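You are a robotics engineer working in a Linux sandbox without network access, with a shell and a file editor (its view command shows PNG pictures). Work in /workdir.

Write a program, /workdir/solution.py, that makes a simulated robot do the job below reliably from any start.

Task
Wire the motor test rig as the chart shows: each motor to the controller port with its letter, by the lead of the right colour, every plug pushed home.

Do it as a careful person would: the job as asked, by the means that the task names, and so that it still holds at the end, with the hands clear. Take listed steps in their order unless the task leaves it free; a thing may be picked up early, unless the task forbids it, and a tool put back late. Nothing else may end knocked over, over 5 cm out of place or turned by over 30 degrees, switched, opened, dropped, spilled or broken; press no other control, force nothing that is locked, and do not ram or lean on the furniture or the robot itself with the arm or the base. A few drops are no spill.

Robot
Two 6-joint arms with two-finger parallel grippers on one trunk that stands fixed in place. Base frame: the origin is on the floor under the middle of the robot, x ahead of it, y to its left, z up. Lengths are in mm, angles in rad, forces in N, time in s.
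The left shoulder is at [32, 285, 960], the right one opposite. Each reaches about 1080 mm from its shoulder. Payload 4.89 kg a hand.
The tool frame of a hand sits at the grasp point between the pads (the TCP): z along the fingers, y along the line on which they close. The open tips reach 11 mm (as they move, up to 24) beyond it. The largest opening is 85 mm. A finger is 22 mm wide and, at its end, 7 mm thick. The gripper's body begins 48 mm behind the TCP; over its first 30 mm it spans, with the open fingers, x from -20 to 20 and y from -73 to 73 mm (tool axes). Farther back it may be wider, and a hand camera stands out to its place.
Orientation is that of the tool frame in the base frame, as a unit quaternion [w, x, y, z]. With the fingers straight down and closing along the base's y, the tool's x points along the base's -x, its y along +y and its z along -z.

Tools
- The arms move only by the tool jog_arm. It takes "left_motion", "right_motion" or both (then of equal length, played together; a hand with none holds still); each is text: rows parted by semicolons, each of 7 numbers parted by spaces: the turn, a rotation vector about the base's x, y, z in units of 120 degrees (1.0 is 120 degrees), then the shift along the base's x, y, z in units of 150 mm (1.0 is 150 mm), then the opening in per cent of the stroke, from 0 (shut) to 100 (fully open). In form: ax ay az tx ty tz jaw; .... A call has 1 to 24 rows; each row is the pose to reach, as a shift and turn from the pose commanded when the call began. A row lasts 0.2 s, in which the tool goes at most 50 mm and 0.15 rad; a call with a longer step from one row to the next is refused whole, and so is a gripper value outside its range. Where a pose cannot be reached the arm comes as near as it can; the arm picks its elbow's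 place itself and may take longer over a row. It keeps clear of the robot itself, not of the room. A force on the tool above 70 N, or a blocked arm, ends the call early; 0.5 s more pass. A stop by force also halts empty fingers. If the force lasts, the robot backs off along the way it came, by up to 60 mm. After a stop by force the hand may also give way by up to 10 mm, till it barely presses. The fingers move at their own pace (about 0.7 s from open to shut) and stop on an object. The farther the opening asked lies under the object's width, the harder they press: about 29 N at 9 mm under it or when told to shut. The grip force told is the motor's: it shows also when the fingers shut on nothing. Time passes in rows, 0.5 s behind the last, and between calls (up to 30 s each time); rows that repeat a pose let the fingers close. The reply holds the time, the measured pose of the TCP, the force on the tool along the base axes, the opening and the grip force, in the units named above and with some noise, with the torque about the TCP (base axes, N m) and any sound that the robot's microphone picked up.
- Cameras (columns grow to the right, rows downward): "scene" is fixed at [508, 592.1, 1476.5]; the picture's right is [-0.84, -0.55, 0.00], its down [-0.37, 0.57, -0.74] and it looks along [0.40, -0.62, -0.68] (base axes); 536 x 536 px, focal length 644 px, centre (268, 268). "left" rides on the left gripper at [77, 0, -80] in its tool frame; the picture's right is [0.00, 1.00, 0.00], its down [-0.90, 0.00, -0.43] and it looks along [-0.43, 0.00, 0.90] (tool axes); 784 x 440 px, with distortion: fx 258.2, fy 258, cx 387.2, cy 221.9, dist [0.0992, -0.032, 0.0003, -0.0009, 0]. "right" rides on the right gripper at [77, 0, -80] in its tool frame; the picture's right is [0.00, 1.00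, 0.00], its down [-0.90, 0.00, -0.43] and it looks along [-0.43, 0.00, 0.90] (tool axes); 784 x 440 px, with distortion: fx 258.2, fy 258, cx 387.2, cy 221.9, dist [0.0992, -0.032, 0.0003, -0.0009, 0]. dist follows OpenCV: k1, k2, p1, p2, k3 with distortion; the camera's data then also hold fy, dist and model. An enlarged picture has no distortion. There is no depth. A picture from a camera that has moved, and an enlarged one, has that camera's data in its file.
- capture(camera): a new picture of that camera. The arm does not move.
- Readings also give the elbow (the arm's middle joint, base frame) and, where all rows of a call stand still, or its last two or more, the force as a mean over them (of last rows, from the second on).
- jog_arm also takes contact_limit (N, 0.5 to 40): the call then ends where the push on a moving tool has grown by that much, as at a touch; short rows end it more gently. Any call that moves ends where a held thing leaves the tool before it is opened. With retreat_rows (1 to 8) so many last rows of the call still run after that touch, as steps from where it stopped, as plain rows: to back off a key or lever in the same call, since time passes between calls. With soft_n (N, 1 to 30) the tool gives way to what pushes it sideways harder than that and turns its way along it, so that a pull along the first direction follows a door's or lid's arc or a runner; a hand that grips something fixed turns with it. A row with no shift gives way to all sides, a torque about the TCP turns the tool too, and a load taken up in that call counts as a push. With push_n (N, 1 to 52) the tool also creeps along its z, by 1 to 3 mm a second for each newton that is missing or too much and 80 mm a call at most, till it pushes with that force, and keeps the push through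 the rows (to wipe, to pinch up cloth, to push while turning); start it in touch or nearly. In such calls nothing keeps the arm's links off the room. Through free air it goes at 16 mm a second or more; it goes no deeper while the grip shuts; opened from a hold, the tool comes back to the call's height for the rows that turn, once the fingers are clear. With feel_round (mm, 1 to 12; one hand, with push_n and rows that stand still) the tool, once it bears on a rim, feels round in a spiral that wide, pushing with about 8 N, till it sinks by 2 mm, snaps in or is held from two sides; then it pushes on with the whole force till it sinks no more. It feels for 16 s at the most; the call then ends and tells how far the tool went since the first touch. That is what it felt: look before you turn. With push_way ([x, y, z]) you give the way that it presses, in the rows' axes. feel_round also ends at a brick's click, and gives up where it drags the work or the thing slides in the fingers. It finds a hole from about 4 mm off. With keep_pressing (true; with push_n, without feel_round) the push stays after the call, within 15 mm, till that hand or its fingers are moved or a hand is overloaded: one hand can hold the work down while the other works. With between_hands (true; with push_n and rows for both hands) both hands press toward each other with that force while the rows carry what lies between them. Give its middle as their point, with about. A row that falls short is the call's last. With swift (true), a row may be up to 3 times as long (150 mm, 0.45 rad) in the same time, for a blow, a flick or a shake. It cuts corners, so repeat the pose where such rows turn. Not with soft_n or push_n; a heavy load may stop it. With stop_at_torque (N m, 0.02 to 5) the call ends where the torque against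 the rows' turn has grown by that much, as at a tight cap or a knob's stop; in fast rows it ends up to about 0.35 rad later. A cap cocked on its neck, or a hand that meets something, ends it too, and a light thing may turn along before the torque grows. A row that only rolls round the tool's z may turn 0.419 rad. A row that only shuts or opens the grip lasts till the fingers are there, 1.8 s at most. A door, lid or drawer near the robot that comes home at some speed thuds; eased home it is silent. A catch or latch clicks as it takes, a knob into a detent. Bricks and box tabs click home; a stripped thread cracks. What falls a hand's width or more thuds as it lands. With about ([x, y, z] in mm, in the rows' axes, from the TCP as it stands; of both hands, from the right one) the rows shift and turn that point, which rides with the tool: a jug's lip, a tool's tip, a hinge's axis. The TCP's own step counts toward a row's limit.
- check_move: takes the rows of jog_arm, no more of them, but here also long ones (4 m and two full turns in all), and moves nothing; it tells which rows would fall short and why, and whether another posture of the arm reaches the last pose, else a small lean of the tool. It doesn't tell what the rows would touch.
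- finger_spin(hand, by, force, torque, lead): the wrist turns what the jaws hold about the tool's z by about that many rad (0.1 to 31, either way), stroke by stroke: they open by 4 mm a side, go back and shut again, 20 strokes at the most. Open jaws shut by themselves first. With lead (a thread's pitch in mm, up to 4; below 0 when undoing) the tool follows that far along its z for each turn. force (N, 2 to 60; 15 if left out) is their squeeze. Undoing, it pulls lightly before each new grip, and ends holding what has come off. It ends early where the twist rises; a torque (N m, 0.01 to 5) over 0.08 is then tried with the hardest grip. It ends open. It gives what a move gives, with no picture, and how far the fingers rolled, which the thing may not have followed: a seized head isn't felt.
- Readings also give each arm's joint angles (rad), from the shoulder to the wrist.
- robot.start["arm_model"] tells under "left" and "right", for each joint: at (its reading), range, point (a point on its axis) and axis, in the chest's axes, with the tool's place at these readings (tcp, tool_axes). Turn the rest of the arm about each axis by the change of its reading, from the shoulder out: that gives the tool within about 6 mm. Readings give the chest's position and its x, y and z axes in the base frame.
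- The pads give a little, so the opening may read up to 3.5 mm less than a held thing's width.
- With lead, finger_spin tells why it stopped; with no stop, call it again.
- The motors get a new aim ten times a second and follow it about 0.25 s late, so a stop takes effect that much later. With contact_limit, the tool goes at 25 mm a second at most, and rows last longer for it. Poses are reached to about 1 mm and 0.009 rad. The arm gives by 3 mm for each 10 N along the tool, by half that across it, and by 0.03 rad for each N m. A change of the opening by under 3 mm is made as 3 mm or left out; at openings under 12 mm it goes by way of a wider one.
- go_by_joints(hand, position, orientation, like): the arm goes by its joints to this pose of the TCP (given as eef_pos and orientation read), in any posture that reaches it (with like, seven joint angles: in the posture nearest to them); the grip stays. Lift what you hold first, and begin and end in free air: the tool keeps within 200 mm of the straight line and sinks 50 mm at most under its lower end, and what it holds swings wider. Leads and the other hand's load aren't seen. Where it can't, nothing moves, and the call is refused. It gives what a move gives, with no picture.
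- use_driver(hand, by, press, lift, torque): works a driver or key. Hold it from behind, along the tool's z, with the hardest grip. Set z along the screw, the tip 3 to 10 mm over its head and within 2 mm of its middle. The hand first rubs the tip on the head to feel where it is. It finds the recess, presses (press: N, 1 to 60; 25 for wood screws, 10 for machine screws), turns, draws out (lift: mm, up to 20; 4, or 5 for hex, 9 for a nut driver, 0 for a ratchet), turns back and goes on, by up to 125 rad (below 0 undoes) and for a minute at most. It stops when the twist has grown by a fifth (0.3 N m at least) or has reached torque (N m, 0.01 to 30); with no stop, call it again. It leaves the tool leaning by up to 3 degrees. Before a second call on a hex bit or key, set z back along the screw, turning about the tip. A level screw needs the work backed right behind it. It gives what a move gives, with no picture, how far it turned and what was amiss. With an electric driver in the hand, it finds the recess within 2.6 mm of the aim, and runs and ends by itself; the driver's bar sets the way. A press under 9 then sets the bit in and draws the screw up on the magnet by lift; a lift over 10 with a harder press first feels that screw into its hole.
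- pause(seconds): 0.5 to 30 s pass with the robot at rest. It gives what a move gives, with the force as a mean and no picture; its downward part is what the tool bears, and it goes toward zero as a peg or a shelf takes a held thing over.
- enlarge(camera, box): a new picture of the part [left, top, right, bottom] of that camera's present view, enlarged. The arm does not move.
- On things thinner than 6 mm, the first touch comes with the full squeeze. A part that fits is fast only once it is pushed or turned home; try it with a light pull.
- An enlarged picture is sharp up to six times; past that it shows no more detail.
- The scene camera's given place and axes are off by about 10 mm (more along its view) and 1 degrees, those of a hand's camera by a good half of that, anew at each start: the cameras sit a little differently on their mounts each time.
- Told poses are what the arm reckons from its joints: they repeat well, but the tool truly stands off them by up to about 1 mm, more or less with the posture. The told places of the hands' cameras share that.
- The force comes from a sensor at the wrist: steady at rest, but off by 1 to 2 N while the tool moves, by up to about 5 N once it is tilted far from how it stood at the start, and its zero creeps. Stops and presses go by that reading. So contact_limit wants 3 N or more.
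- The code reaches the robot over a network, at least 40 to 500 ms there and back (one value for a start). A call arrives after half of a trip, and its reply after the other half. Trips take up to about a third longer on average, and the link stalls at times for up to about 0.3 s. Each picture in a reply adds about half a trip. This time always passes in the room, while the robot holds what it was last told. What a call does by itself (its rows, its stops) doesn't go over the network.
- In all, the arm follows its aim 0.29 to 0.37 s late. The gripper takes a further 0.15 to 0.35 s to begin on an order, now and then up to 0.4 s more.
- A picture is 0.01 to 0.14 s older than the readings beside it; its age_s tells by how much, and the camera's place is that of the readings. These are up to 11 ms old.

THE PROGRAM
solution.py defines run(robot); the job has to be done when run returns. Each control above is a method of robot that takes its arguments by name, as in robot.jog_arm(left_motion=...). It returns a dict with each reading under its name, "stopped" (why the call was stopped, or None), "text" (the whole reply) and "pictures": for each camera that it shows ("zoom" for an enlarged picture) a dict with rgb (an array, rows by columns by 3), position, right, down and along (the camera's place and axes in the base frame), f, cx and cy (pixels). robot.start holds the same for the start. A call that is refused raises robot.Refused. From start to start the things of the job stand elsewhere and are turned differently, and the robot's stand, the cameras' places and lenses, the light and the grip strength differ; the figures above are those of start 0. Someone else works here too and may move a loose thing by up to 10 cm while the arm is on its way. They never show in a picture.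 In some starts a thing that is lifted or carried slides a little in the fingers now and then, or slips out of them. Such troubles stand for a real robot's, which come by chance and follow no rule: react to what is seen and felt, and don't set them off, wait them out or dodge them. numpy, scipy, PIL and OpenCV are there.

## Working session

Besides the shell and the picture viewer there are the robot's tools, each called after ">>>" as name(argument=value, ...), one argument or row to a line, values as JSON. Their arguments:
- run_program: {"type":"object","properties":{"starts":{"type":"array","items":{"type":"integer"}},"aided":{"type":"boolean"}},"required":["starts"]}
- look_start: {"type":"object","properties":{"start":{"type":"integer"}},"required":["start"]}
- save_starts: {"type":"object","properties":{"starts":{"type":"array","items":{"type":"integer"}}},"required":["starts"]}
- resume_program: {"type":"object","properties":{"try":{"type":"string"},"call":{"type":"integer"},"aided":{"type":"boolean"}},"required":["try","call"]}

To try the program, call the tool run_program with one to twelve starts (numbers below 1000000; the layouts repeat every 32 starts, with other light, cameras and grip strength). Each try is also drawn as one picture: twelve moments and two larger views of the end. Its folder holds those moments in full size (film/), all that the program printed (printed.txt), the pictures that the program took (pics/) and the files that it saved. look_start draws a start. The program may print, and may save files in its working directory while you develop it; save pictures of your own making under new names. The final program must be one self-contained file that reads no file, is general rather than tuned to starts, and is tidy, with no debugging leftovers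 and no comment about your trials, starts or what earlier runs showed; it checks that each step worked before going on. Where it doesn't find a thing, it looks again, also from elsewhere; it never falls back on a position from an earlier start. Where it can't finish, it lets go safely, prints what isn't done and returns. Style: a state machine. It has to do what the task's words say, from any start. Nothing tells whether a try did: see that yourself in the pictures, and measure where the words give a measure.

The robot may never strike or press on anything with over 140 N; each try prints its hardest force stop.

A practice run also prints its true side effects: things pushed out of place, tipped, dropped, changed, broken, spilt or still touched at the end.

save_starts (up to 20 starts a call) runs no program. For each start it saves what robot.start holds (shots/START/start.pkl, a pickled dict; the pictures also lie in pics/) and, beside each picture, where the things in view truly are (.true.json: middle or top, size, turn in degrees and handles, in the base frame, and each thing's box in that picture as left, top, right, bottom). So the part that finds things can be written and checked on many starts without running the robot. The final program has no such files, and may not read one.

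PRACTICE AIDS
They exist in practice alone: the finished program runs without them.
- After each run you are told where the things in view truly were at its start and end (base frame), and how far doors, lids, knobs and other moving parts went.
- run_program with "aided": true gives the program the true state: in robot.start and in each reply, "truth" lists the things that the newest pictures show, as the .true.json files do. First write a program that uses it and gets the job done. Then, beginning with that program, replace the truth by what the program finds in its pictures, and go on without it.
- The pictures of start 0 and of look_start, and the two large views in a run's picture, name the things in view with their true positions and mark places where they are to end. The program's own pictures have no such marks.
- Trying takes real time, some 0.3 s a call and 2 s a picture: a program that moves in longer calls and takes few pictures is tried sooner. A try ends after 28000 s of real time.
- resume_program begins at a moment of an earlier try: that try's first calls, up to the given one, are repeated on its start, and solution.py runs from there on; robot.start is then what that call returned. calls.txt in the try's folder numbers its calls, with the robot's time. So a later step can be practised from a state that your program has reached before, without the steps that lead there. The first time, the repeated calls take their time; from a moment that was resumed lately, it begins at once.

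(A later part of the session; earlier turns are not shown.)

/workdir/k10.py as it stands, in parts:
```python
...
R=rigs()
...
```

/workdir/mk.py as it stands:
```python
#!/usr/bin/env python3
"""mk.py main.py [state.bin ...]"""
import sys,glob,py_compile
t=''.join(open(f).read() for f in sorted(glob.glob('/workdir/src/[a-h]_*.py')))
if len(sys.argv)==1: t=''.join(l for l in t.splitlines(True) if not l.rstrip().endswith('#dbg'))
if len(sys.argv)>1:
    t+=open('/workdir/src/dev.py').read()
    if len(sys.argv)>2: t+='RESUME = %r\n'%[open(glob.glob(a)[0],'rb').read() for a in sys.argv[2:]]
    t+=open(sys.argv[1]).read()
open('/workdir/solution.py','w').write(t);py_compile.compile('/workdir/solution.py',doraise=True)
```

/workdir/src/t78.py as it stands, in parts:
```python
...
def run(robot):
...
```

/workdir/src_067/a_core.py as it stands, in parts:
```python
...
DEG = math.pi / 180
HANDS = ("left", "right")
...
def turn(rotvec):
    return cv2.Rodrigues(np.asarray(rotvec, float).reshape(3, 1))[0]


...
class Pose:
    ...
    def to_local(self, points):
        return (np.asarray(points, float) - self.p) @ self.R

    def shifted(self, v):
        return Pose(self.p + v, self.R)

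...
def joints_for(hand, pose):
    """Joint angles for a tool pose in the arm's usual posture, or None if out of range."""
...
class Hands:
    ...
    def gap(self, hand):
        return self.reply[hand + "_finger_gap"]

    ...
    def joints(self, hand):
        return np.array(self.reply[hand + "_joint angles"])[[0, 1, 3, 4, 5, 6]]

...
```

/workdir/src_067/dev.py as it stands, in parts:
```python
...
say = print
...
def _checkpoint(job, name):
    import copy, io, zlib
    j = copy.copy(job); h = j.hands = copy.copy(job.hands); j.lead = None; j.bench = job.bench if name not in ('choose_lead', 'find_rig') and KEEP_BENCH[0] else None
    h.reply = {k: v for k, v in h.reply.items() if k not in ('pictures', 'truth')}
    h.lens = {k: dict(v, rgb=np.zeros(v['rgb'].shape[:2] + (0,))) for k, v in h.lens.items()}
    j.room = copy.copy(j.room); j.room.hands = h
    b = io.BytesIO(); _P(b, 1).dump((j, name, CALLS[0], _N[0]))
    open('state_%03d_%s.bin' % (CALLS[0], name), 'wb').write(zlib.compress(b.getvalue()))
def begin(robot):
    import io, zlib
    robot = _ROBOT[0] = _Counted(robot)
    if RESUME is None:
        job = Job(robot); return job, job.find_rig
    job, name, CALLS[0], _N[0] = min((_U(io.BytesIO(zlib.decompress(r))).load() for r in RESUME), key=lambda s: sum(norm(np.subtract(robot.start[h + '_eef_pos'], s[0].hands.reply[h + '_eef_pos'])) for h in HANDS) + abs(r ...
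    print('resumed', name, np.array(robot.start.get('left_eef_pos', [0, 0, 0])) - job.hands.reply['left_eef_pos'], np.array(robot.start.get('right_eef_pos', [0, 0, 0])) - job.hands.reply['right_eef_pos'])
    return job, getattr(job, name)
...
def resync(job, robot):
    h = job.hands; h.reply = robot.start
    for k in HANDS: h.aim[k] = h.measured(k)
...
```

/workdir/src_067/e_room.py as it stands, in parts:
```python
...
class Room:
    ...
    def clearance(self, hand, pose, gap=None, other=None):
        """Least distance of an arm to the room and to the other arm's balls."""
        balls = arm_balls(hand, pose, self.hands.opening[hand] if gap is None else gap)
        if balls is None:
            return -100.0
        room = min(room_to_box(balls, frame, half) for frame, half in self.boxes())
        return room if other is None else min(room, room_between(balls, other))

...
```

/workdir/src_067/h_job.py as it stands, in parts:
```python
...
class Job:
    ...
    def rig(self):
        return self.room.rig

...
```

```bash
cd /workdir; sed -n '640,680p' runs/068_start200/calls.txt | awk '{printf "%s %s %s; ", $1,$2,$4}'; python3 - <<'E'
t=open('src/t77_lib.py').read()
open('src/t79.py','w').write(t+'''def run(robot):
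    job, state = begin(robot); resync(job, robot); h = job.hands
    job.room.rig = Pose([680.6, 232.0, 750], turn(Z * 11 * DEG))
    job.room.chart = job.room.chart.shifted([-90, 0, 0])
    job.held = {}; h.gripped = {}
    for k in HANDS: h.opening[k] = h.gap(k); say(k, job.rig.to_local(h.aim[k].p), h.aim[k].R[:, 2], h.joints(k), joints_for(k, h.aim[k]), h.gap(k), job.room.clearance(k, h.aim[k]))
    _checkpoint(job, 'stop')
''')
E
./mk.py src/t79.py runs/066_start149/state_522_plug_port.bin && python3 -c "import solution" && echo ok
```

```text
640 1466.0 jog_arm; 641 1467.1 jog_arm; 642 1469.9 jog_arm; 643 1469.9 enlarge; 644 1472.9 jog_arm; 645 1473.0 enlarge; 646 1476.2 jog_arm; 647 1479.3 jog_arm; 648 1479.3 enlarge; 649 1480.8 pause; 650 1482.1 jog_arm; 651 1483.8 jog_arm; 652 1485.0 pause; 653 1486.1 pause; 654 1487.3 pause; 655 1488.4 pause; 656 1489.6 pause; 657 1490.7 pause; 658 1491.9 pause; 659 1493.0 pause; 660 1494.2 pause; 661 1495.3 pause; 662 1496.4 pause; 663 1497.6 pause; 664 1498.7 pause; 665 1499.9 pause; 666 1501.0 pause; 667 1502.1 pause; 668 1503.3 pause; 669 1504.4 pause; 670 1505.5 pause; 671 1506.7 pause; 672 1507.9 pause; 673 1509.0 pause; 674 1510.1 pause; 675 1511.3 pause; 676 1512.4 pause; 677 1513.5 pause; ok
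```

>>> resume_program(
  try="068_start200",
  call=652,
)

```text
start 200: the program ran to its end; ended at 1485 s after 0 calls; force stops 0; side effects: mr red lead is still touched; picture: runs/072_start200/film.png
truly, at the start (base frame, mm): red lead middle [787.0, 115.0, 752.0]; red plug middle [875.0, 143.0, 755.0], turned 39.0 degrees; red plug middle [879.0, 110.0, 755.0], turned 11.0 degrees; green lead middle [752.0, -4.0, 752.0]; green plug middle [838.0, 32.0, 755.0], turned 5.0 degrees; green plug middle [845.0, -2.0, 755.0], turned 18.0 degrees; blue lead middle [850.0, -64.0, 752.0]; blue plug middle [942.0, -77.0, 755.0], turned -18.0 degrees; blue plug middle [931.0, -109.0, 755.0], turned -15.0 degrees; yellow lead middle [787.0, -125.0, 752.0]; yellow plug middle [876.0, -154.0, 755.0], turned -25.0 degrees; yellow plug middle [860.0, -184.0, 755.0], turned -30.0 degrees; white lead middle [820.0, -222.0, 752.0]; white plug middle [913.0, -219.0, 755.0], turned -15.0 degrees; white plug middle [908.0, -252.0, 755.0], turned -2.0 degrees; motor test rig middle [715.0, 235.0, 784.0], turned -80.0 degrees
truly, at the end (base frame, mm): red lead middle [677.0, 235.0, 877.0]; red plug middle [739.0, 244.0, 822.0], turned 99.0 degrees; red plug middle [666.0, 302.0, 798.0], turned 101.0 degrees; green lead middle [682.0, 186.0, 865.0]; green plug middle [673.0, 267.0, 798.0], turned -78.0 degrees; green plug middle [762.0, 132.0, 822.0], turned -81.0 degrees; blue lead middle [683.0, 271.0, 849.0]; blue plug middle [717.0, 356.0, 822.0], turned 101.0 degrees; blue plug middle [674.0, 249.0, 797.0], turned 54.0 degrees; yellow lead middle [736.0, 148.0, 850.0]; yellow plug middle [751.0, 188.0, 822.0], turned 104.0 degrees; yellow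 plug middle [688.0, 197.0, 798.0], turned -80.0 degrees; white lead middle [668.0, 243.0, 867.0]; white plug middle [728.0, 300.0, 822.0], turned 104.0 degrees; white plug middle [694.0, 162.0, 798.0], turned 103.0 degrees; motor test rig middle [716.0, 239.0, 783.0], turned -79.0 degrees
left [ -31.95 -169.11  468.  ] [ 0.05  0.34 -0.94] [0.45 0.79 0.25 0.94 1.9  1.89] [0.45 0.79 0.25 0.94 1.9  1.88] 45.2 347.4433309227763
right [-35.37 -26.33 188.8 ] [ 0.3   0.19 -0.94] [0.66 0.78 1.13 2.27 1.6  2.08] [0.66 0.78 1.13 2.27 1.6  2.09] 16.1 121.50215868989763
```

```bash
cd /workdir && ls && wc -l src/*.py && cat src/h_job.py
```

```text
__pycache__
ba.py
base.py
e1.py
e10.py
e11.py
e2.py
e3.py
e4.py
e5.py
e6.py
e7.py
e70.py
e71.py
e8.py
e9.py
ed.py
k0.py
k1.py
k10.py
k11.py
k12.py
k13.py
k14.py
k15.py
k16.py
k17.py
k18.py
k19.py
k2.py
k20.py
k21.py
k22.py
k23.py
k24.py
k25.py
k26.py
k27.py
k28.py
k29.py
k3.py
k30.py
k31.py
k32.py
k33.py
k34.py
k35.py
k36.py
k37.py
k4.py
k40.py
k41.py
k42.py
k43.py
k44.py
k45.py
k46.py
k47.py
k5.py
k6.py
k7.py
k8.py
k9.py
lg.py
lib.py
mk.py
mk.sh
mock.py
mont.py
old_h_job_P.txt
ov.py
p6.pkl
pics
pk.py
pv.py
rod.py
rod2.py
rod3.py
runs
shots
slots.pkl
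solution.py
solution_068.py
src
src_025
src_028
src_046
src_051
src_053
src_054
src_055
src_057
src_059
src_065
src_067
st.py
start0
t1.py
t2.py
t3.py
t4.py
t5.py
t6.py
t7.py
t70.py
t71.py
t72.py
t73.py
t74.py
t75.py
t76.py
t8.py
t9.py
tr.py
v
x6.pkl
   483 src/a_core.py
   163 src/b_rig.py
   116 src/c_chart.py
    39 src/chaos.py
   168 src/d_leads.py
   127 src/dev.py
   117 src/e_room.py
   244 src/f_plug.py
   937 src/h_job.py
    15 src/main.py
    32 src/probe1.py
    19 src/probe10.py
     8 src/probe11.py
    18 src/probe12.py
     7 src/probe13.py
    10 src/probe14.py
    10 src/probe15.py
    11 src/probe16.py
    19 src/probe17.py
    32 src/probe2.py
     5 src/probe3.py
    34 src/probe4.py
    15 src/probe5.py
    15 src/probe6.py
    22 src/probe7.py
    23 src/probe8.py
    27 src/probe9.py
    20 src/t60.py
    13 src/t61.py
    35 src/t77.py
    24 src/t77_lib.py
    37 src/t78.py
    31 src/t79.py
  2876 total


# ---------------------------------------------------------------- the job

CORD_OPENING, WIDE_OPENING = 15.0, 60.0
DRAW = 14.0
MOST_SETBACKS = 7  # in the survey, or with one lead, before it is given up


def first_of(options, allowed):
    """The cheapest of some (cost, choice) pairs that is allowed."""
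    for _, choice in sorted(options, key=lambda option: option[0]):
        if allowed(choice):
            return choice
    raise NoWay("the arms have no pose for this step")


def outward(hand, point):
    """The azimuth in which an arm reaches out to a point."""
    return azimuth(point - MIRROR[hand] @ SHOULDER)


def crosswise(lean):
    """The right tool's axes for holding a cord up so that its long end leaves toward the left."""
    return turn(heading(-70 * DEG) * lean) @ leaning(-105 * DEG, 5 * DEG)


def curling(point, toward, tilt):
    """A plug whose cord leaves it tilted from the vertical toward an azimuth, and curls on that way."""
    return Pose(point, axes(-math.cos(tilt) * Z - math.sin(tilt) * heading(toward), heading(toward)))


def cord_above(point, height):
    """Balls round a cord that hangs down to a point."""
    return np.array([[*(point + Z * h), 25 + 0.2 * h] for h in np.arange(0, max(height, 120), 30)])


class Job:
    """The state machine. Each state is a method that returns the next one, or raises a Setback."""

    def __init__(self, robot):
        self.hands = Hands(robot)
        self.room = Room(self.hands)
        self.stood = None     # the rig's frame at the start
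        self.pinned = None    # colour of the lead for which the rig stands shifted
        self.letters = None   # of the ports and of the motors
        self.wiring = {}      # colour: (index of its port, index of its motor) in SOCKETS
        self.todo = []        # colours, the next one first
        self.filled = {}      # socket: colour of the plug that snapped home in it
        self.seen_at = {}     # colour: where that lead last lay
        self.colour = self.bench = self.lead = None   # the lead in hand, its bench map and its trace there
        self.crossing = []    # colours of the leads that lay across it
        self.missed = []      # spots where the fingers did not get a cord
        self.held = {}        # hand: the pose of the plug in its fingers, in the tool's frame
        self.tries = collections.Counter()

    @property
    def rig(self):
        return self.room.rig

    @property
    def yaw(self):
        return azimuth(self.rig.R[:, 0])

    def again(self, what):
        """Count one more try of something with the present lead. Returns how many that makes."""
        self.tries[self.colour, what] += 1
        return self.tries[self.colour, what]

    # ------------------------------------------------------------ survey

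    def find_rig(self):
        hands = self.hands
        hands.opening["left"] = STROKE
        for x, y, z, lean in ((620, 250, 1030, 20), (540, 250, 1080, 16), (660, 330, 1080, 24), (640, 130, 1080, 20),
                              (560, 470, 1080, 20)):
            hands.move("left", Pose([x, y, z], leaning(0, lean * DEG)), rest=2)
            rig = spot_rig(hands.look("left", np.array([x + 170, y, BENCH_HEIGHT + 50]), 640))
            if rig is not None:
                self.room.rig = rig
                return self.measure_rig
        raise Setback("could not find the rig")

    def measure_rig(self):
        hands, room = self.hands, self.room
        middle = self.rig.to_world([30, 0, 56])
        farther = 15 * (self.again("measure") - 1)
        views = [("left", room.look_from("left", middle, self.yaw + toward * DEG, lean * DEG, far + farther, 330, 0))
                 for toward, lean, far in ((0, 20, 240), (55, 5, 220), (-55, 5, 220), (-90, 20, 230), (0, 35, 300))]
        room.travel("left", room.home("left").shifted(100 * Y))
        views += [("right", room.look_from("right", middle, toward * DEG, lean * DEG, far + farther, 340, 5 * DEG))
                  for toward, lean, far in ((55, 22, 330), (20, 25, 380))]
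        room.travel("right", room.home("right"))
        room.rig, hands.mount = calibrate(views, self.rig)
        for hand in HANDS:
            hands.white[hand] = hands.white[hand] / WHITE * socket_white([v for h, v in views if h == hand], self.rig)
        if self.wiring:
            return self.clear_rig
        self.stood = self.rig
        self.letters = read_rig([view for _, view in views], self.rig)
        return self.study_chart

    def study_chart(self):
        for toward, lean, distance, aside in ((0, 62, 470, -70), (-10, 50, 560, -70), (10, 62, 560, 60),
                                              (-20, 62, 560, -200)):
            view = self.room.look_from("left", self.rig.p + [260, aside, 180], toward * DEG, lean * DEG, distance, 760)
            try:
                colours, self.room.chart = read_chart(view)
            except Setback:
                continue
            ports, motors = self.letters
            self.wiring = {c: (ports.index(letter), 5 + motors.index(letter)) for letter, c in colours.items()}
            # The left hand comes at the motors from the left, so they are wired from right to left.
            self.todo = sorted(self.wiring, key=lambda c: -self.wiring[c][1])
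            return self.clear_rig
        raise Setback("could not read the chart")

    # ------------------------------------------------------------ leads on the bench

    def bench_map(self, hand, centre, distance):
        centre = np.r_[centre[:2], self.rig.p[2]]
        toward = 0.6 * outward(hand, centre)
        view = self.room.look_from(hand, centre, toward, 4 * DEG, distance, 1.8 * distance, 14 * DEG)
        return BenchMap(view, centre, self.rig, self.room.chart)

    def trace_lead(self, centre, distance):
        """Make bench maps from a place on, till one shows the present lead well. Returns the lead's score there."""
        for _ in range(3):
            self.bench = self.bench_map("right", centre, distance)
            leads = {c: lead for c in self.todo if (lead := self.bench.lead(c))}
            self.seen_at.update({c: lead.spots.mean(0) for c, lead in leads.items()})
            self.lead = leads.pop(self.colour, None)
            if self.lead is None:
                break
            if self.lead.score > 200 or norm((self.seen_at[self.colour] - centre)[:2]) < 35:
                own = cKDTree(self.lead.spots)
                self.crossing = [c for c, lead in leads.items() if own.query(lead.spots)[0].min() < 7]
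                print("lead", round(self.lead.score), self.lead.pinned, self.crossing)  #dbg
                return self.lead.score
            centre, distance = self.seen_at[self.colour], 330
        return -np.inf

    def find_lead(self):
        """Look for the present lead from place to place; only after that will a poor trace of it do."""
        self.hands.opening["right"] = STROKE
        for least in (100, -np.inf):
            places = [(self.seen_at[self.colour], 330)] if self.colour in self.seen_at else []
            places += [(self.rig.p + [x, y, 0], 440) for x, y in ((60, -290), (60, -480), (150, -400), (-30, -330),
                                                                 (60, -700), (-40, -60), (150, -100))]
            for centre, distance in places:
                with contextlib.suppress(NoWay):
                    if self.trace_lead(centre, distance) > least:
                        return self.pick_cord
        return self.find_loose

    def cord_grip(self, spot, course, lean):
        """The tool pose with the fingers' lowest corners on the bench beside a cord."""
        R = leaning(course, lean)
        return Pose(np.r_[spot[:2], self.rig.p[2]] - R @ [11 * np.sign(lean), 0, TIP]
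                    - 3 * np.sign(lean) * heading(course), R)

    def plan_pick(self, hand, shortest=40, longest=70):
        """A clear spot on the cord, best that far from a plug; its distance from there; the tool pose that takes it."""
        bench, options = self.bench, []
        for spot, course, straight, length in list(zip(*self.lead[:4]))[::3]:
            if spot[0] < bench.edge + 18 or length < 14:
                continue
            ahead = bench.crossed(self.colour, spot, course, length)
            behind = bench.crossed(self.colour, spot, course + math.pi, 25)
            cost = (120 * (1 - straight) + 12 * abs(wrap(course - 0.3)) + 70 * ahead + 120 * (ahead and behind)
                    + max(0, length - longest) + max(0, length - longest - 40) + 2 * max(0, shortest - length)
                    + 100 * sum(norm(spot - other) < 25 for other in self.missed)
                    + 200 * bench.doubled(self.colour, spot, course) + max(0, self.rig.to_local(spot)[1] + 215))
            # A finger that leans far comes down by its corner only.
            for width, leans in ((23, (0, 10, 20, -10, -20)), (13, (30, 38, -30))):
                middles = [spot + aside * heading(course + math.pi / 2) for aside in (0, -1.5, 1.5, -3, 3)]
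                crowded = [bench.crowding(middle, course, width) + norm(middle - spot) for middle in middles]
                options += [(cost + min(crowded) + 2.2 * abs(lean),
                             (spot, length, middles[np.argmin(crowded)], course, lean * DEG)) for lean in leans]

        def allowed(choice):
            pose = self.cord_grip(*choice[2:])
            return (min(ease(hand, pose), ease(hand, pose.shifted(45 * Z))) > 0.05
                    and self.room.clearance(hand, pose.shifted(4 * Z), CORD_OPENING) > 2.5)

        spot, length, *grip = first_of(options, allowed)
        return spot, length, self.cord_grip(*grip)

    def grip_cord(self, hand, spot, pose):
        """Make sure that the cord is still there, set the fingers on the bench on both sides of it, and shut them."""
        hands = self.hands
        hands.opening[hand] = CORD_OPENING
        self.missed.append(spot)
        self.room.travel(hand, pose.shifted(45 * Z), rest=2)
        view, across = hands.look(hand, spot, 160), pose.R[:, 1]
        strip = lead_map(view.sample(sheet(spot, across, cross(Z, across), 80, 80, 1.0)), self.colour, 1.0)
        profile = strip[35:46, 32:49].mean(0)
        if profile.max() < 0.35:
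            raise Setback(f"the {self.colour} lead is no longer where it was")
        weights = profile ** 2 * (np.abs(np.arange(17) - profile.argmax()) < 4)
        pose = pose.shifted(across * (weights @ np.arange(-8, 9) / weights.sum()))
        hands.move(hand, pose.shifted(11 * Z), speed=90.0)
        if not hands.feel(hand, pose.shifted(-8 * Z)):
            raise Setback("the fingers did not meet the bench")
        print("touch", hands.aim[hand].p[2] - pose.p[2], "lean", math.acos(-pose.R[2, 2]) / DEG, self.rig.to_local(spot))  #dbg
        hands.move(hand, hands.aim[hand].shifted(0.7 * Z))
        if not THINNEST_CORD < hands.jaws(hand, 0.0) < THICKEST_CORD:
            hands.jaws(hand, CORD_OPENING)
            raise Setback(f"the fingers missed the {self.colour} cord")
        self.missed.clear()

    def lay_down(self, hand, length=300.0):
        """Lay what hangs from a hand, about that long, out flat on the freest strip of the bench, and let go."""
        hands, room, bench = self.hands, self.room, self.bench
        room.make_way(OTHER[hand])
        unfit, options = bench.unfit(self.colour, self.todo), []
        for x, y, swing in itertools.product(range(-40, 221, 20), range(-220, -560, -20), range(-90, 91, 15)):
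            end = self.rig.p + [x, y, 0]
            toward = outward(hand, end) + np.clip(swing, -60, 60) * DEG
            course = outward(hand, end) + swing * DEG + math.pi * (hand in self.held)
            strip = sheet(end + (30 - length / 2) * heading(course), heading(course), heading(course + math.pi / 2),
                          length + 20, 64, 8.0)
            cost = (500 * sample(unfit, bench.cells(strip)).mean() + 0.1 * abs(swing) + 10 * abs(wrap(course - 0.3))
                    + max(0, norm(end - SHOULDER) - 930))
            options += [(cost + 0.2 * lean, (end, toward, lean * DEG, course)) for lean in (10, 25, 38)]

        def way(end, toward, lean, course):
            low = self.cord_grip(end, toward, lean).shifted(6 * Z)
            return [low.shifted(share * (length - 45) * (Z - heading(course))) for share in (1, 0.7, 0.35, 0)]

        other = room.other_arm(hand) + [0, 0, 0, 40]
        high, *_, low = way(*first_of(options, lambda choice: all(
            ease(hand, pose) > 0.08 and room.clearance(hand, pose, 50, other) > 3 for pose in way(*choice))))
        print("lay", self.rig.to_local(high.p), self.rig.to_local(low.p), min(o[0] for o in options))  #dbg
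        room.travel(hand, high, speed=100.0, rest=4)
        hands.move(hand, low.shifted(8 * Z), speed=80.0)
        hands.feel(hand, low)
        self.release(hand, hands.gap(hand) + 25)
        self.seen_at[self.colour] = (high.p + low.p) / 2
        room.travel(hand, room.home(hand))

    def clear_rig(self):
        """Before any wiring is in the way: see whether the rig stands on a lead."""
        pinned = []
        for centre in ([130, -170, 0], [30, -200, 0]):
            bench = self.bench_map("left", self.rig.to_world(centre), 330)
            leads = {colour: bench.lead(colour) for colour in self.todo}
            pinned += [(lead.score, colour) for colour, lead in leads.items() if lead and lead.pinned]
        print("pinned", pinned)  #dbg
< truncated lines 401-804 >
... or self.press(socket, 1)):
                    self.press_shoulders(socket)
                break
        if not self.press(socket, 1):
            raise Setback(f"the {self.colour} plug did not snap home")

    def let_go(self, width, way, far):
        """The left hand leaves a plug in its socket."""
        hands = self.hands
        hands.jaws("left", width + 11)
        hands.take_bearings("left")
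        del self.held["left"]
        hands.back_out("left", 45 * way)
        hands.back_out("left", first_of(enumerate(far * way - back * X for back in (0, 30, 60, 100)),
                                        lambda shift: ease("left", hands.aim["left"].shifted(shift)) > 0.02))

    def plug_motor(self):
        hands, room = self.hands, self.room
        motor = self.wiring[self.colour][1]
        high = first_of(enumerate(self.seat(motor, 130).shifted(-back * X) for back in (0, 20, 40, 60)),
                        lambda pose: ease("left", pose) > 0.1)
        offer = self.offer_pose([(high, 50), (self.seat(motor, 25), 0)])
        room.together(high, offer.shifted(50 * Z), speed=120.0, rest=2)
        self.check_rig(motor)
        room.together(self.seat(motor, 25), self.offer_pose([(self.seat(motor, 25), 0)]), speed=80.0, rest=1)
        self.push_home(motor)
        self.let_go(PLUG_WIDE, unit(Z - hands.aim["left"].R[:, 2]), 120)
        hands.opening["left"] = 45.0
        hands.move("left", hands.aim["left"].shifted(-200 * X))
        return self.take_second

    def take_second(self):
        """The left hand takes the plug that the right one offers by its broad faces."""
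        hands, room, gap = self.hands, self.room, PLUG_THIN + 11
        hands.check_hold("right")
        hands.opening["left"] = 45.0
        fit, sightings = self.sight_plug("left", hands.measured("right") @ self.held["right"],
                                         [(-70, 36), (-10, 36), (-45, 25), (-90, 30), (10, 20)], 250,
                                         12 if hands.gap("right") > PLUG_THIN else 27,
                                         finger_boxes(hands.measured("right"), hands.gap("right")))
        grip = plug_grip(48 * DEG, -X * np.sign(fit.plug.R[0, 0]), 4.5)
        if not self.free_grip("left", fit.plug, [grip], gap, room.other_arm("left"), -8.0):
            raise Setback(f"the left hand cannot get at the {self.colour} plug")
        self.grasp_plug("left", fit, sightings, grip, PLUG_THIN, gap)
        self.release("right", 28.0)
        room.travel("right", room.home("right"))
        return self.plug_port

    def plug_port(self):
        hands, port = self.hands, self.wiring[self.colour][0]
        high = self.seat(port, 60)
        hands.move("left", high.turned(self.rig.R[:, 1] * 20 * DEG, high.p).shifted(self.rig.R @ [-60, -18, 0]),
                   speed=100.0, rest=2)
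        self.check_rig(port)
        hands.move("left", self.seat(port, 18).shifted(-25 * self.rig.R[:, 0]), speed=80.0)
        hands.move("left", self.seat(port, 15), speed=60.0, rest=1)
        self.push_home(port)
        self.todo.remove(self.colour)
        self.let_go(PLUG_THIN, unit(0.45 * Z - hands.aim["left"].R[:, 2]), 110)
        self.room.travel("left", self.room.home("left"))
        return self.choose_lead

    def return_rig(self):
        """Push the shifted rig back with both finger ends against its board."""
        hands, room = self.hands, self.room
        far, way = -self.rig.to_local(self.stood.p)[1], -self.rig.R[:, 1]
        if far < 18 or self.again("return") > 4:
            self.pinned = None
            return self.choose_lead
        R = leaning(azimuth(way), 8 * DEG)
        low = Pose(self.rig.to_world([50, 146 + 25, 6]) - R @ [-11, 0, 11], R)

        def over(pose):
            options = [(back - rise, pose.shifted(rise * Z - back * X))
                       for rise in (230, 190, 150) for back in (0, 50, 100)]
            return first_of(options, lambda high: ease("left", high) > 0.05)

        hands.opening["left"] = STROKE
        room.travel("left", over(low.shifted(-30 * way)))
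        hands.move("left", low.shifted(40 * Z), speed=100.0)
        if not hands.feel("left", low):
            hands.feel("left", low.shifted((25 + far) * way), 32.0)
            room.rig = self.rig.shifted(max(0, (hands.measured("left").p - low.p) @ way - 25) * way)
        hands.move("left", hands.aim["left"].shifted(25 * Z - 50 * way), speed=80.0)
        hands.move("left", over(hands.aim["left"].shifted(-25 * Z)))
        self.look_over([(0, 12)])
        return self.return_rig

    def look_over(self, viewpoints):
        """Bring the rig's frame up to date from above. Returns the sockets that show an empty slot and no plug."""
        room, plugged, empty = self.room, set(), collections.Counter()
        for toward, lean in np.radians(viewpoints):
            view = room.look_from("left", self.rig.to_world([30, 0, 70]), self.yaw + toward, lean, 430, 420)
            room.rig, seen = track_rig(view, self.rig, self.filled)
            plugged.update(socket for socket in seen if socket in self.filled)
            empty.update(match_slots(view, find_slots(view, self.rig.p[2]), self.rig, 2.5)[0])
            print("look over", np.array(seen), empty, self.stood.to_local(self.rig.p))  #dbg
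        room.travel("left", room.home("left"))
        return [socket for socket, views in empty.items() if views > 1 and socket not in plugged]

    def inspect(self):
        """See that every plug is still in its socket; both hands end clear of the rig."""
        for socket in self.look_over([(0, 12), (-50, 8), (30, 20)]):
            self.filled.pop(socket, None)
        return None

    # ------------------------------------------------------------ setbacks

    def recover(self):
        """Go on from what the hands hold now."""
        hands = self.hands
        hands.wait(0.5)
        hands.wary = self.half_done()
        slipped = any(not hands.holds_fast(hand) for hand in self.held)
        # A plug that has slipped may have left its cord in the fingers.
        self.held = {hand: plug if hands.holds_fast(hand) else None
                     for hand, plug in self.held.items() if hands.holds(hand)}
        hands.gripped = {hand: width for hand, width in hands.gripped.items() if hands.holds_fast(hand)}
        if self.again("recover") >= MOST_SETBACKS:
            return self.give_up if self.todo else self.stop
        if not self.wiring:
            return self.find_rig
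        for hand in HANDS:
            if not hands.holds(hand):
                self.withdraw(hand)
        if self.held.get("left"):
            low = self.room.clearance("left", hands.aim["left"]) < 25
            if low and hands.feel("left", hands.aim["left"].shifted(22 * Z), 10.0):
                raise Setback(f"the {self.colour} plug is stuck")
            if hands.holds("right"):
                self.withdraw("right")
            if self.again("left") % 3:
                return self.plug_port if self.half_done() else self.let_hang
        elif hands.holds_fast("right") and (slipped or self.again("right") % 3):
            if self.half_done() and self.held.get("right") or not (self.half_done() or "right" in self.held):
                self.withdraw("left")
                return self.offer_loose if self.half_done() else self.lift_lead
        self.put_away()
        return self.find_loose if self.half_done() else self.look_again if self.filled else self.find_rig

    def look_again(self):
        """See where the partly wired rig stands now."""
        self.look_over([(0, 12)])
        return self.choose_lead

    def half_done(self):
        """Whether the present lead is in its motor and has yet to go into its port."""
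        return self.colour in self.todo and self.wiring[self.colour][1] in self.filled

    def find_loose(self):
        """Look for a plug that has come to lie on or about the rig; the right hand takes the cord behind it."""
        hands, room = self.hands, self.room
        motor = self.rig.to_world(SOCKETS[self.wiring[self.colour][1]])
        middle = motor + self.rig.R @ [-100, -30, -20]
        hands.opening["right"] = 60.0
        views = [room.look_from("right", middle, toward * DEG, lean * DEG, 430, 700)
                 for toward, lean in ((20, 5), (75, 28), (-10, 32))]
        sightings = [Sighting(view, self.colour, middle) for view in views]
        places = [place for place in plug_places(sightings, middle, 220, 0.25)
                  if norm(place - motor) < 310 and -40 < place[2] - self.rig.p[2]
                  and cKDTree(self.rig.to_world(SOCKETS)).query(place)[0] > 15]
        print("places", *[self.rig.to_local(p).round() for p in places[:6]])  #dbg
        for place in places[:3]:
            with contextlib.suppress(Setback):
                fit, sightings = self.sight_plug("right", Pose(place, axes(-X, Y)).backed(-PLUG_BODY / 2),
                                                 [(20, 8), (75, 30), (-10, 32), (45, 40)], 330, 15, loose=True)
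                break
        else:
            raise Setback(f"could not find a loose {self.colour} plug")
        tru(self, "loose", fit.plug)  #dbg
        self.grip_loose(fit.plug, *cord_behind(sightings, fit.plug, 42 + 8 * (self.again("loose") % 3 == 2)))
        return self.offer_loose if self.half_done() else self.lift_lead

    def grip_loose(self, plug, spot, course):
        """The right hand takes a cord at a spot in the air or on something, square to its plug's broad faces."""
        hands, room, gap = self.hands, self.room, 22.0
        wide = turn(cross(plug.R[:, 2], course)) @ plug.R[:, 0]
        options = []
        # To be lifted, a lead has to leave the fingers with its long end on the camera's side.
        sides = (1, -1) if self.half_done() else (-1,)
        for side, roll, lean in itertools.product(sides, range(0, 360, 15), (0, 15, -15, 30, -30)):
            R = axes(course, Z if abs(course[2]) < 0.95 else X) @ turn(Z * roll * DEG)
            R = axes(R[:, 0], side * course) @ turn(Y * lean * DEG)
            cost = 60 * (1 + R[2, 2]) + 60 * (1 - abs(R[:, 1] @ wide)) + 0.6 * abs(lean) + 15 * (side < 0)
            if abs(R[:, 1] @ wide) > 0.6 or not self.half_done():
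                options.append((cost, Pose(spot - R @ [0, 0, TIP], R)))
        grip = first_of(options, lambda pose: all(ease("right", p) > 0.05 and room.clearance("right", p, gap) > 0
                                                  for p in (pose.backed(4), pose.backed(70))))
        print("loose", self.rig.to_local(spot), course, desc(plug), desc(grip))  #dbg
        hands.opening["right"] = gap
        room.travel("right", grip.backed(70), rest=1)
        if hands.feel("right", grip.backed(-9)):
            hands.move("right", hands.aim["right"].backed(0.7))
        if not THINNEST_CORD < hands.jaws("right", 0.0) < THICKEST_CORD:
            self.release("right", gap)
            raise Setback(f"the fingers missed the {self.colour} cord")
        hands.wary = bool(self.filled)
        if self.half_done():
            self.held["right"] = hands.measured("right").inverse() @ plug
        hands.feel("right", hands.aim["right"].shifted(40 * Z), 6.0)

    def offer_loose(self):
        """Take the second plug to where the left hand can get at it."""
        hands, room = self.hands, self.room
        offer = self.offer_pose([(room.home("left"), 0)])
        if norm(offer.p - hands.aim["right"].p) > 30:
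            over = Pose(np.r_[hands.aim["right"].p[:2], offer.p[2]], hands.aim["right"].R)
            for pose in (over, over.shifted(offer.p - over.p)):
                if ease("right", pose) > 0 and hands.feel("right", pose, 6.0):
                    raise Setback(f"the {self.colour} lead is caught on something")
        room.travel("right", offer, speed=100.0, rest=3)
        peek(self, "offer", 450)  #dbg
        return self.take_second

    def withdraw(self, hand):
        """Open a hand and take it out of the way; warily, if it may catch a lead that is fast elsewhere."""
        hands, room = self.hands, self.room
        hands.wary = self.half_done() or hands.holds(OTHER[hand])
        here, other = hands.aim[hand], room.other_arm(hand)
        if hands.opening[hand] < CORD_OPENING:
            # Where there is room the fingers open so wide that no plug can jam between them.
            spare = min(room.clearance(hand, here, WIDE_OPENING) - 60, room.clearance(hand, here, WIDE_OPENING, other))
            self.release(hand, WIDE_OPENING if spare > 0 else hands.gap(hand) + 14)
        elif room.clearance(hand, here, other=other) < 40:
            self.release(hand, hands.opening[hand])
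        room.travel(hand, room.home(hand))
        hands.wary = self.half_done()

    def set_down(self, hand):
        """Take what a hand holds as far down as there is room."""
        hands, room = self.hands, self.room
        other, here = room.other_arm(hand), hands.aim[hand]
        lower = (here.shifted(-drop * Z) for drop in range(15, 460, 15))
        way = list(itertools.takewhile(lambda pose: room.clearance(hand, pose, other=other) > 15, lower))
        if way:
            hands.feel(hand, way[-1])

    def put_away(self):
        """Put down whatever the hands hold, and take them out of the way."""
        hands = self.hands
        if all(hands.holds(hand) for hand in HANDS):
            self.withdraw("right")
        for hand in HANDS:
            with contextlib.suppress(Setback):
                if hands.holds(hand) and self.colour in self.todo and not self.half_done():
                    self.lay_down(hand)
            if hands.holds(hand):
                self.set_down(hand)
            self.withdraw(hand)

    def give_up(self):
        """Let go of the present lead and go on to the next."""
        with contextlib.suppress(Setback):
            self.put_away()
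        self.todo = [colour for colour in self.todo if colour != (self.colour or self.todo[0])]
        return self.choose_lead

    def stop(self):
        if self.rig is not None:
            self.put_away()
        return None

    def report(self):
        if not self.wiring:
            print("Not done: the rig and the chart could not be read.")
        for colour, sockets in self.wiring.items():
            for socket, name in zip(sockets, ("port", "motor")):
                if socket not in self.filled:
                    print(f"Not done: the {colour} lead is not in its {name}.")


def run(robot):
    job = Job(robot)
    state, setbacks = job.find_rig, 0
    while state is not None:
        try:
            state = state()
        except Exception as trouble:  # whatever went wrong, the hands must not be left holding things
            print(f"{state.__name__}: {trouble}")
            setbacks += 1
            if setbacks < 5 * MOST_SETBACKS:
                state = job.recover
            else:
                state = None if state == job.stop else job.stop
    job.report()
```

```bash
cd /workdir && sed -n 255,470p src/h_job.py
```

```text
        return self.choose_lead

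    def lies_clear(self):
        """Whether the present lead is to be seen well away from the rig."""
        leads = (self.bench_map("right", self.rig.p + [20, y, 0], 440).lead(self.colour) for y in (-290, -470, -650))
        clear = any(lead and lead.score > 30 and not lead.pinned and self.rig.to_local(lead.spots)[:, 1].max() < -200
                    for lead in leads)
        self.room.travel("right", self.room.home("right"))
        return clear

    def shift_rig(self):
        """The left hand lifts the rig by its middle motor and sets it down farther left, off the lead."""
        hands, room = self.hands, self.room
        # The rig is pushed back along its own length, so it is carried nearly that way too.
        way = unit(Y + self.rig.R[:, 1])
        grip = first_of(enumerate(self.rig @ Pose(MOTOR_GRIP, leaning(side * math.pi / 2, 0)) for side in (-1, 1)),
                        lambda pose: all(ease("left", pose.shifted(v)) > 0.02 for v in (0, 45 * Z, 45 * Z + 130 * way)))
        hands.opening["left"] = MOTOR_DEPTH + 18
        room.travel("left", grip.shifted(45 * Z))
        if hands.feel("left", grip):
            raise Setback("the fingers met the rig too early")
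        try:
            if abs(hands.jaws("left", 0.0) - MOTOR_DEPTH) > 5:
                raise Setback("the fingers did not close squarely on the motor")
            hands.feel("left", grip.shifted(10 * Z), 35.0)
            self.carry_rig(12 * way)
        finally:
            with contextlib.suppress(Setback):
                hands.feel("left", hands.aim["left"].shifted((grip.p - 1.5 - hands.aim["left"].p) * Z), 25.0)
            hands.jaws("left", MOTOR_DEPTH + 18)
            hands.feel("left", hands.aim["left"].shifted(50 * Z), 10.0)
        room.travel("right", room.home("right"))
        return self.find_rig

    def carry_rig(self, step):
        """Carry the rig left in steps, till the right hand's camera sees the lead lie free."""
        hands, watched = self.hands, self.rig.to_world([70, -170, 0])
        view = self.room.look_from("right", watched, 0.6 * outward("right", watched), 4 * DEG, 330, 600, 14 * DEG)
        free = 0
        for _ in range(11):
            lead = BenchMap(view, watched, self.rig, self.room.chart).lead(self.colour)
            print("carry", lead and (lead.pinned, round(lead.score)))  #dbg
            if hands.feel("left", hands.aim["left"].shifted(step), 8.0) or not hands.holds("left"):
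                return
            self.room.rig = self.rig.shifted(step)
            free = free + 1 if lead and not lead.pinned else 0
            if free > 3 or free and lead.score > 120:
                return
            view = hands.look("right", watched, 600)

    def choose_lead(self):
        self.hands.wary = False
        if self.pinned and self.pinned not in self.todo:
            return self.return_rig
        if not self.todo:
            return self.inspect
        self.colour = self.todo[0]
        return self.find_lead

    def pick_cord(self):
        try:
            spot, length, pose = self.plan_pick("right")
        except NoWay:
            return self.fetch_lead if self.again("fetch") <= 3 else self.find_loose
        self.grip_cord("right", spot, pose)
        self.hands.move("right", self.hands.aim["right"].shifted(45 * Z), speed=90.0)
        if "white" in self.crossing or self.bench.crossed(self.colour, spot, azimuth(-pose.R[:, 0]), length):
            return self.dip_end
        return self.lift_lead

    def dip_end(self):
        """Rise with the cord's short end pointing down, so that a lead which lies across it slides off."""
        room, low = self.room, self.rig.p * [1, 0, 1] + [15, -100, 130]
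        options = [(abs(dip - 55) + 0.3 * abs(toward + 105) + 0.1 * ahead,
                    Pose(low + ahead * X, leaning(toward * DEG, -dip * DEG)))
                   for dip in (55, 45, 35) for toward in (-105, -120, -135) for ahead in (0, 30)]
        dipped = first_of(options, lambda pose: min(ease("right", pose), ease("right", pose.shifted(110 * Z))) > 0.08
                          and room.clearance("right", pose) > 25)
        room.travel("right", dipped, speed=100.0, rest=3)
        peek(self, "dip", 450)  #dbg
        self.hands.move("right", dipped.shifted(110 * Z), speed=60.0, rest=3)
        peek(self, "dip", 450)  #dbg
        return self.lift_lead

    def fetch_lead(self):
        """Drag a lead that the right hand cannot lift by its end over the bench toward that hand."""
        hands, room, bench = self.hands, self.room, self.bench
        try:
            hand, (spot, _, pose) = "right", self.plan_pick("right", 120, FAR)
        except NoWay:
            hand, (spot, _, pose) = "left", self.plan_pick("left", 120, FAR)
        room.make_way(OTHER[hand])
        hands.wary = bool(self.filled)
        unfit, options = bench.unfit(self.colour, self.todo), []
        for course, far in itertools.product(np.arange(0, 360, 15) * DEG, (100, 140, 180)):
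            end = spot + far * heading(course)
            strip = sheet(end - 70 * heading(course), heading(course), heading(course + math.pi / 2), 160, 56, 8.0)
            options.append((500 * sample(unfit, bench.cells(strip)).mean() + norm((end - SHOULDER)[:2]),
                            pose.shifted(end - spot)))
        end = first_of(options, lambda goal: ease(hand, goal) > 0.05 and all(
            room.clearance(hand, pose.toward(goal, share).shifted(15 * Z), 5) > 2 for share in np.linspace(0, 1, 7)))
        self.grip_cord(hand, spot, pose)
        hands.move(hand, hands.aim[hand].shifted(15 * Z), speed=60.0)
        hands.feel(hand, end.shifted(15 * Z), 6.0)
        hands.feel(hand, hands.aim[hand].shifted(-12 * Z))
        self.release(hand, CORD_OPENING + 10)
        self.seen_at[self.colour] = (pose.p + end.p) / 2
        room.travel(hand, room.home(hand))
        return self.choose_lead

    def lift_lead(self):
        """Hold the cord up crosswise, so that the hanging plug shows a broad face to the robot."""
        options = [(lean + 0.2 * abs(y + 80), Pose([self.rig.p[0] + 15, y, self.rig.p[2] + 350], crosswise(lean * DEG)))
                   for lean in (12, 20, 28) for y in (-80, -110)]
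        self.room.travel("right", first_of(options, lambda pose: ease("right", pose) > 0.15), speed=120.0)
        self.hands.wary = False
        if not self.hands.holds("right"):
            raise Setback(f"the {self.colour} cord slipped from the fingers")
        return self.unhook

    def find_hooked(self):
        """Points on another lead that the lifted one has taken up with it, if there is any."""
        hands, level = self.hands, self.rig.p[2]
        # Much else in the room is white, so the white lead counts only where it lay across this one.
        others = [colour for colour in self.todo[1:] if colour != "white" or colour in self.crossing]
        if not others:
            return np.zeros((0, 3))
        hands.opening["left"] = 60.0
        top = hands.aim["right"].p
        middle = np.r_[top[:2] + [15, 40], level + 90]
        sides = [(-10, 30), (-70, 30)] + [(-110, 20), (-40, 5)] * ("white" in others)
        cord = cord_above(middle, 260)
        views = [self.room.look_from("left", middle, toward * DEG, lean * DEG, 370, 640, 8 * DEG, cord)
                 for toward, lean in sides]
        points = middle + np.mgrid[-130:130:4, -130:130:4, -66:100:4].reshape(3, -1).T
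        return hooked_lead(views, self.colour, others, points, level + 3)

    def unhook(self):
        """If another lead's loop hangs on the lifted plug, lower the plug and walk it out between that lead's legs."""
        hands, room, hooked = self.hands, self.room, self.find_hooked()
        if not len(hooked):
            return self.take_first
        room.travel("left", room.home("left"))
        if self.again("unhook") % 4 == 0:
            raise Setback(f"another lead hangs on the {self.colour} one")
        to_feet = -unit([*np.cov(hooked.T)[2, :2], 0])
        print("hooked", len(hooked), np.cov(hooked.T)[2, :2] / hooked[:, 2].var(), hooked[:, 2].max() - self.rig.p[2])  #dbg
        top = hands.aim["right"].p
        for far, drop in ((0, 75), (120, 75)):
            goals = [(-share, Pose(top + share * far * to_feet - drop * Z, crosswise(lean * DEG)))
                     for share in (1, 0.75, 0.5, 0) for lean in (20, 30, 40)]
            hands.move("right", first_of(goals, lambda pose: ease("right", pose) > 0.08
                                         and room.clearance("right", pose) > 30), speed=100.0, rest=3)
            peek(self, "unhook", 450)  #dbg
        return self.lift_lead

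    # ------------------------------------------------------------ from hand to hand

    def sight_plug(self, hand, expected, viewpoints, distance, reach, fingers=(), loose=False):
        """Find a plug from two viewpoints (azimuth, lean) or more; unless loose, the other hand holds it up."""
        middle = expected.to_world(PLUG_MIDDLE)
        cord = cord_above(middle, 0 if loose else self.hands.aim[OTHER[hand]].p[2] - middle[2])
        sightings, best = [], (0.0, None, None)
        for n, (toward, lean) in enumerate(np.radians(viewpoints)):
            wide = n > 2 and not loose
            view = self.room.look_from(hand, middle, toward, lean, distance + 60 * wide,
                                       460 if wide else 110 + 3.5 * reach, 8 * DEG, cord)
            sightings.append(Sighting(view, self.colour, middle, fingers))
            for other in sightings[-2::-1][:2]:
                pair = [other, sightings[-1]]
                fit, merit = find_plug(pair, expected, reach if n < 2 or loose else 100,
                                       3.0 if loose else 0.5 if n < 2 else 1.5)
                print("plug fit", merit, fit and (fit.agreement, fit.slips.ravel()))  #dbg
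                best = max(best, (merit, fit, pair), key=lambda found: found[0])
                if best[0] > (1.33 if n < 2 else 1.25 if n < len(viewpoints) - 1 else 1.1):
                    print("plug", desc(best[1].plug.shifted(-expected.p)))  #dbg
                    return best[1:]
        raise Setback(f"could not find the {self.colour} plug")

    def free_grip(self, hand, plug, grips, gap, other, least=0.0):
        """The plug's frame, as it is or flipped, and the first of the grips on it that the arm can take; or None."""
        for grip, frame in itertools.product(grips, (plug, plug @ FLIP)):
            # From a roll beyond 2 rad the wrist would have to unwind by a full turn, with the cord in hand.
            if all(ease(hand, pose) > 0.05 and joints_for(hand, pose)[5] < 2
                   and self.room.clearance(hand, pose, gap, other) > least
                   for pose in (frame @ grip, (frame @ grip).backed(50))):
                return frame, grip
        return None

    def grasp_plug(self, hand, fit, sightings, grip, width, gap):
        """Come up to a plug with the fingers that far apart, look once more, and close them on it."""
        hands, plug = self.hands, fit.plug
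        hands.opening[hand] = gap
        cord = np.array([[*plug.to_world([0, 0, -d]), 8] for d in (0, 15, 35, 55)])
        self.room.travel(hand, (plug @ grip).backed(50), cord, rest=2)
        close = Sighting(hands.look(hand, plug.to_world(PLUG_MIDDLE), 60), self.colour, plug.p, sightings[0].fingers)
        plug, _, agreement = polish(sightings + [close], fit, (2.0, 1.2, 0.7, 0.5))
        print("close fit", agreement, plug.p - fit.plug.p, turn_between(fit.plug.R, plug.R) / DEG)  #dbg
        if agreement[-1] < 0.3:
            raise Setback(f"the {self.colour} plug is not where it was seen")
        tru(self, "near", plug)  #dbg
        hands.settle(hand, plug @ grip)
        tru(self, "round", plug)  #dbg
        if not width - 3.5 < hands.jaws(hand, 0.0) < width + 1.2:
            print("gap", hands.gap(hand))  #dbg
            self.release(hand, gap)
            raise Setback(f"the fingers did not close squarely on the {self.colour} plug")
        print("gap", hands.gap(hand))  #dbg
        held = squared(hands.measured(hand).inverse() @ plug, Y)
        self.held[hand] = held.shifted(-held.to_world(PLUG_MIDDLE)[1] * Y)
        tru(self, "shut", hands.measured(hand) @ self.held[hand])  #dbg

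    def release(self, hand, gap):
        """Open a hand and draw it back."""
        hands = self.hands
        hands.jaws(hand, gap)
```

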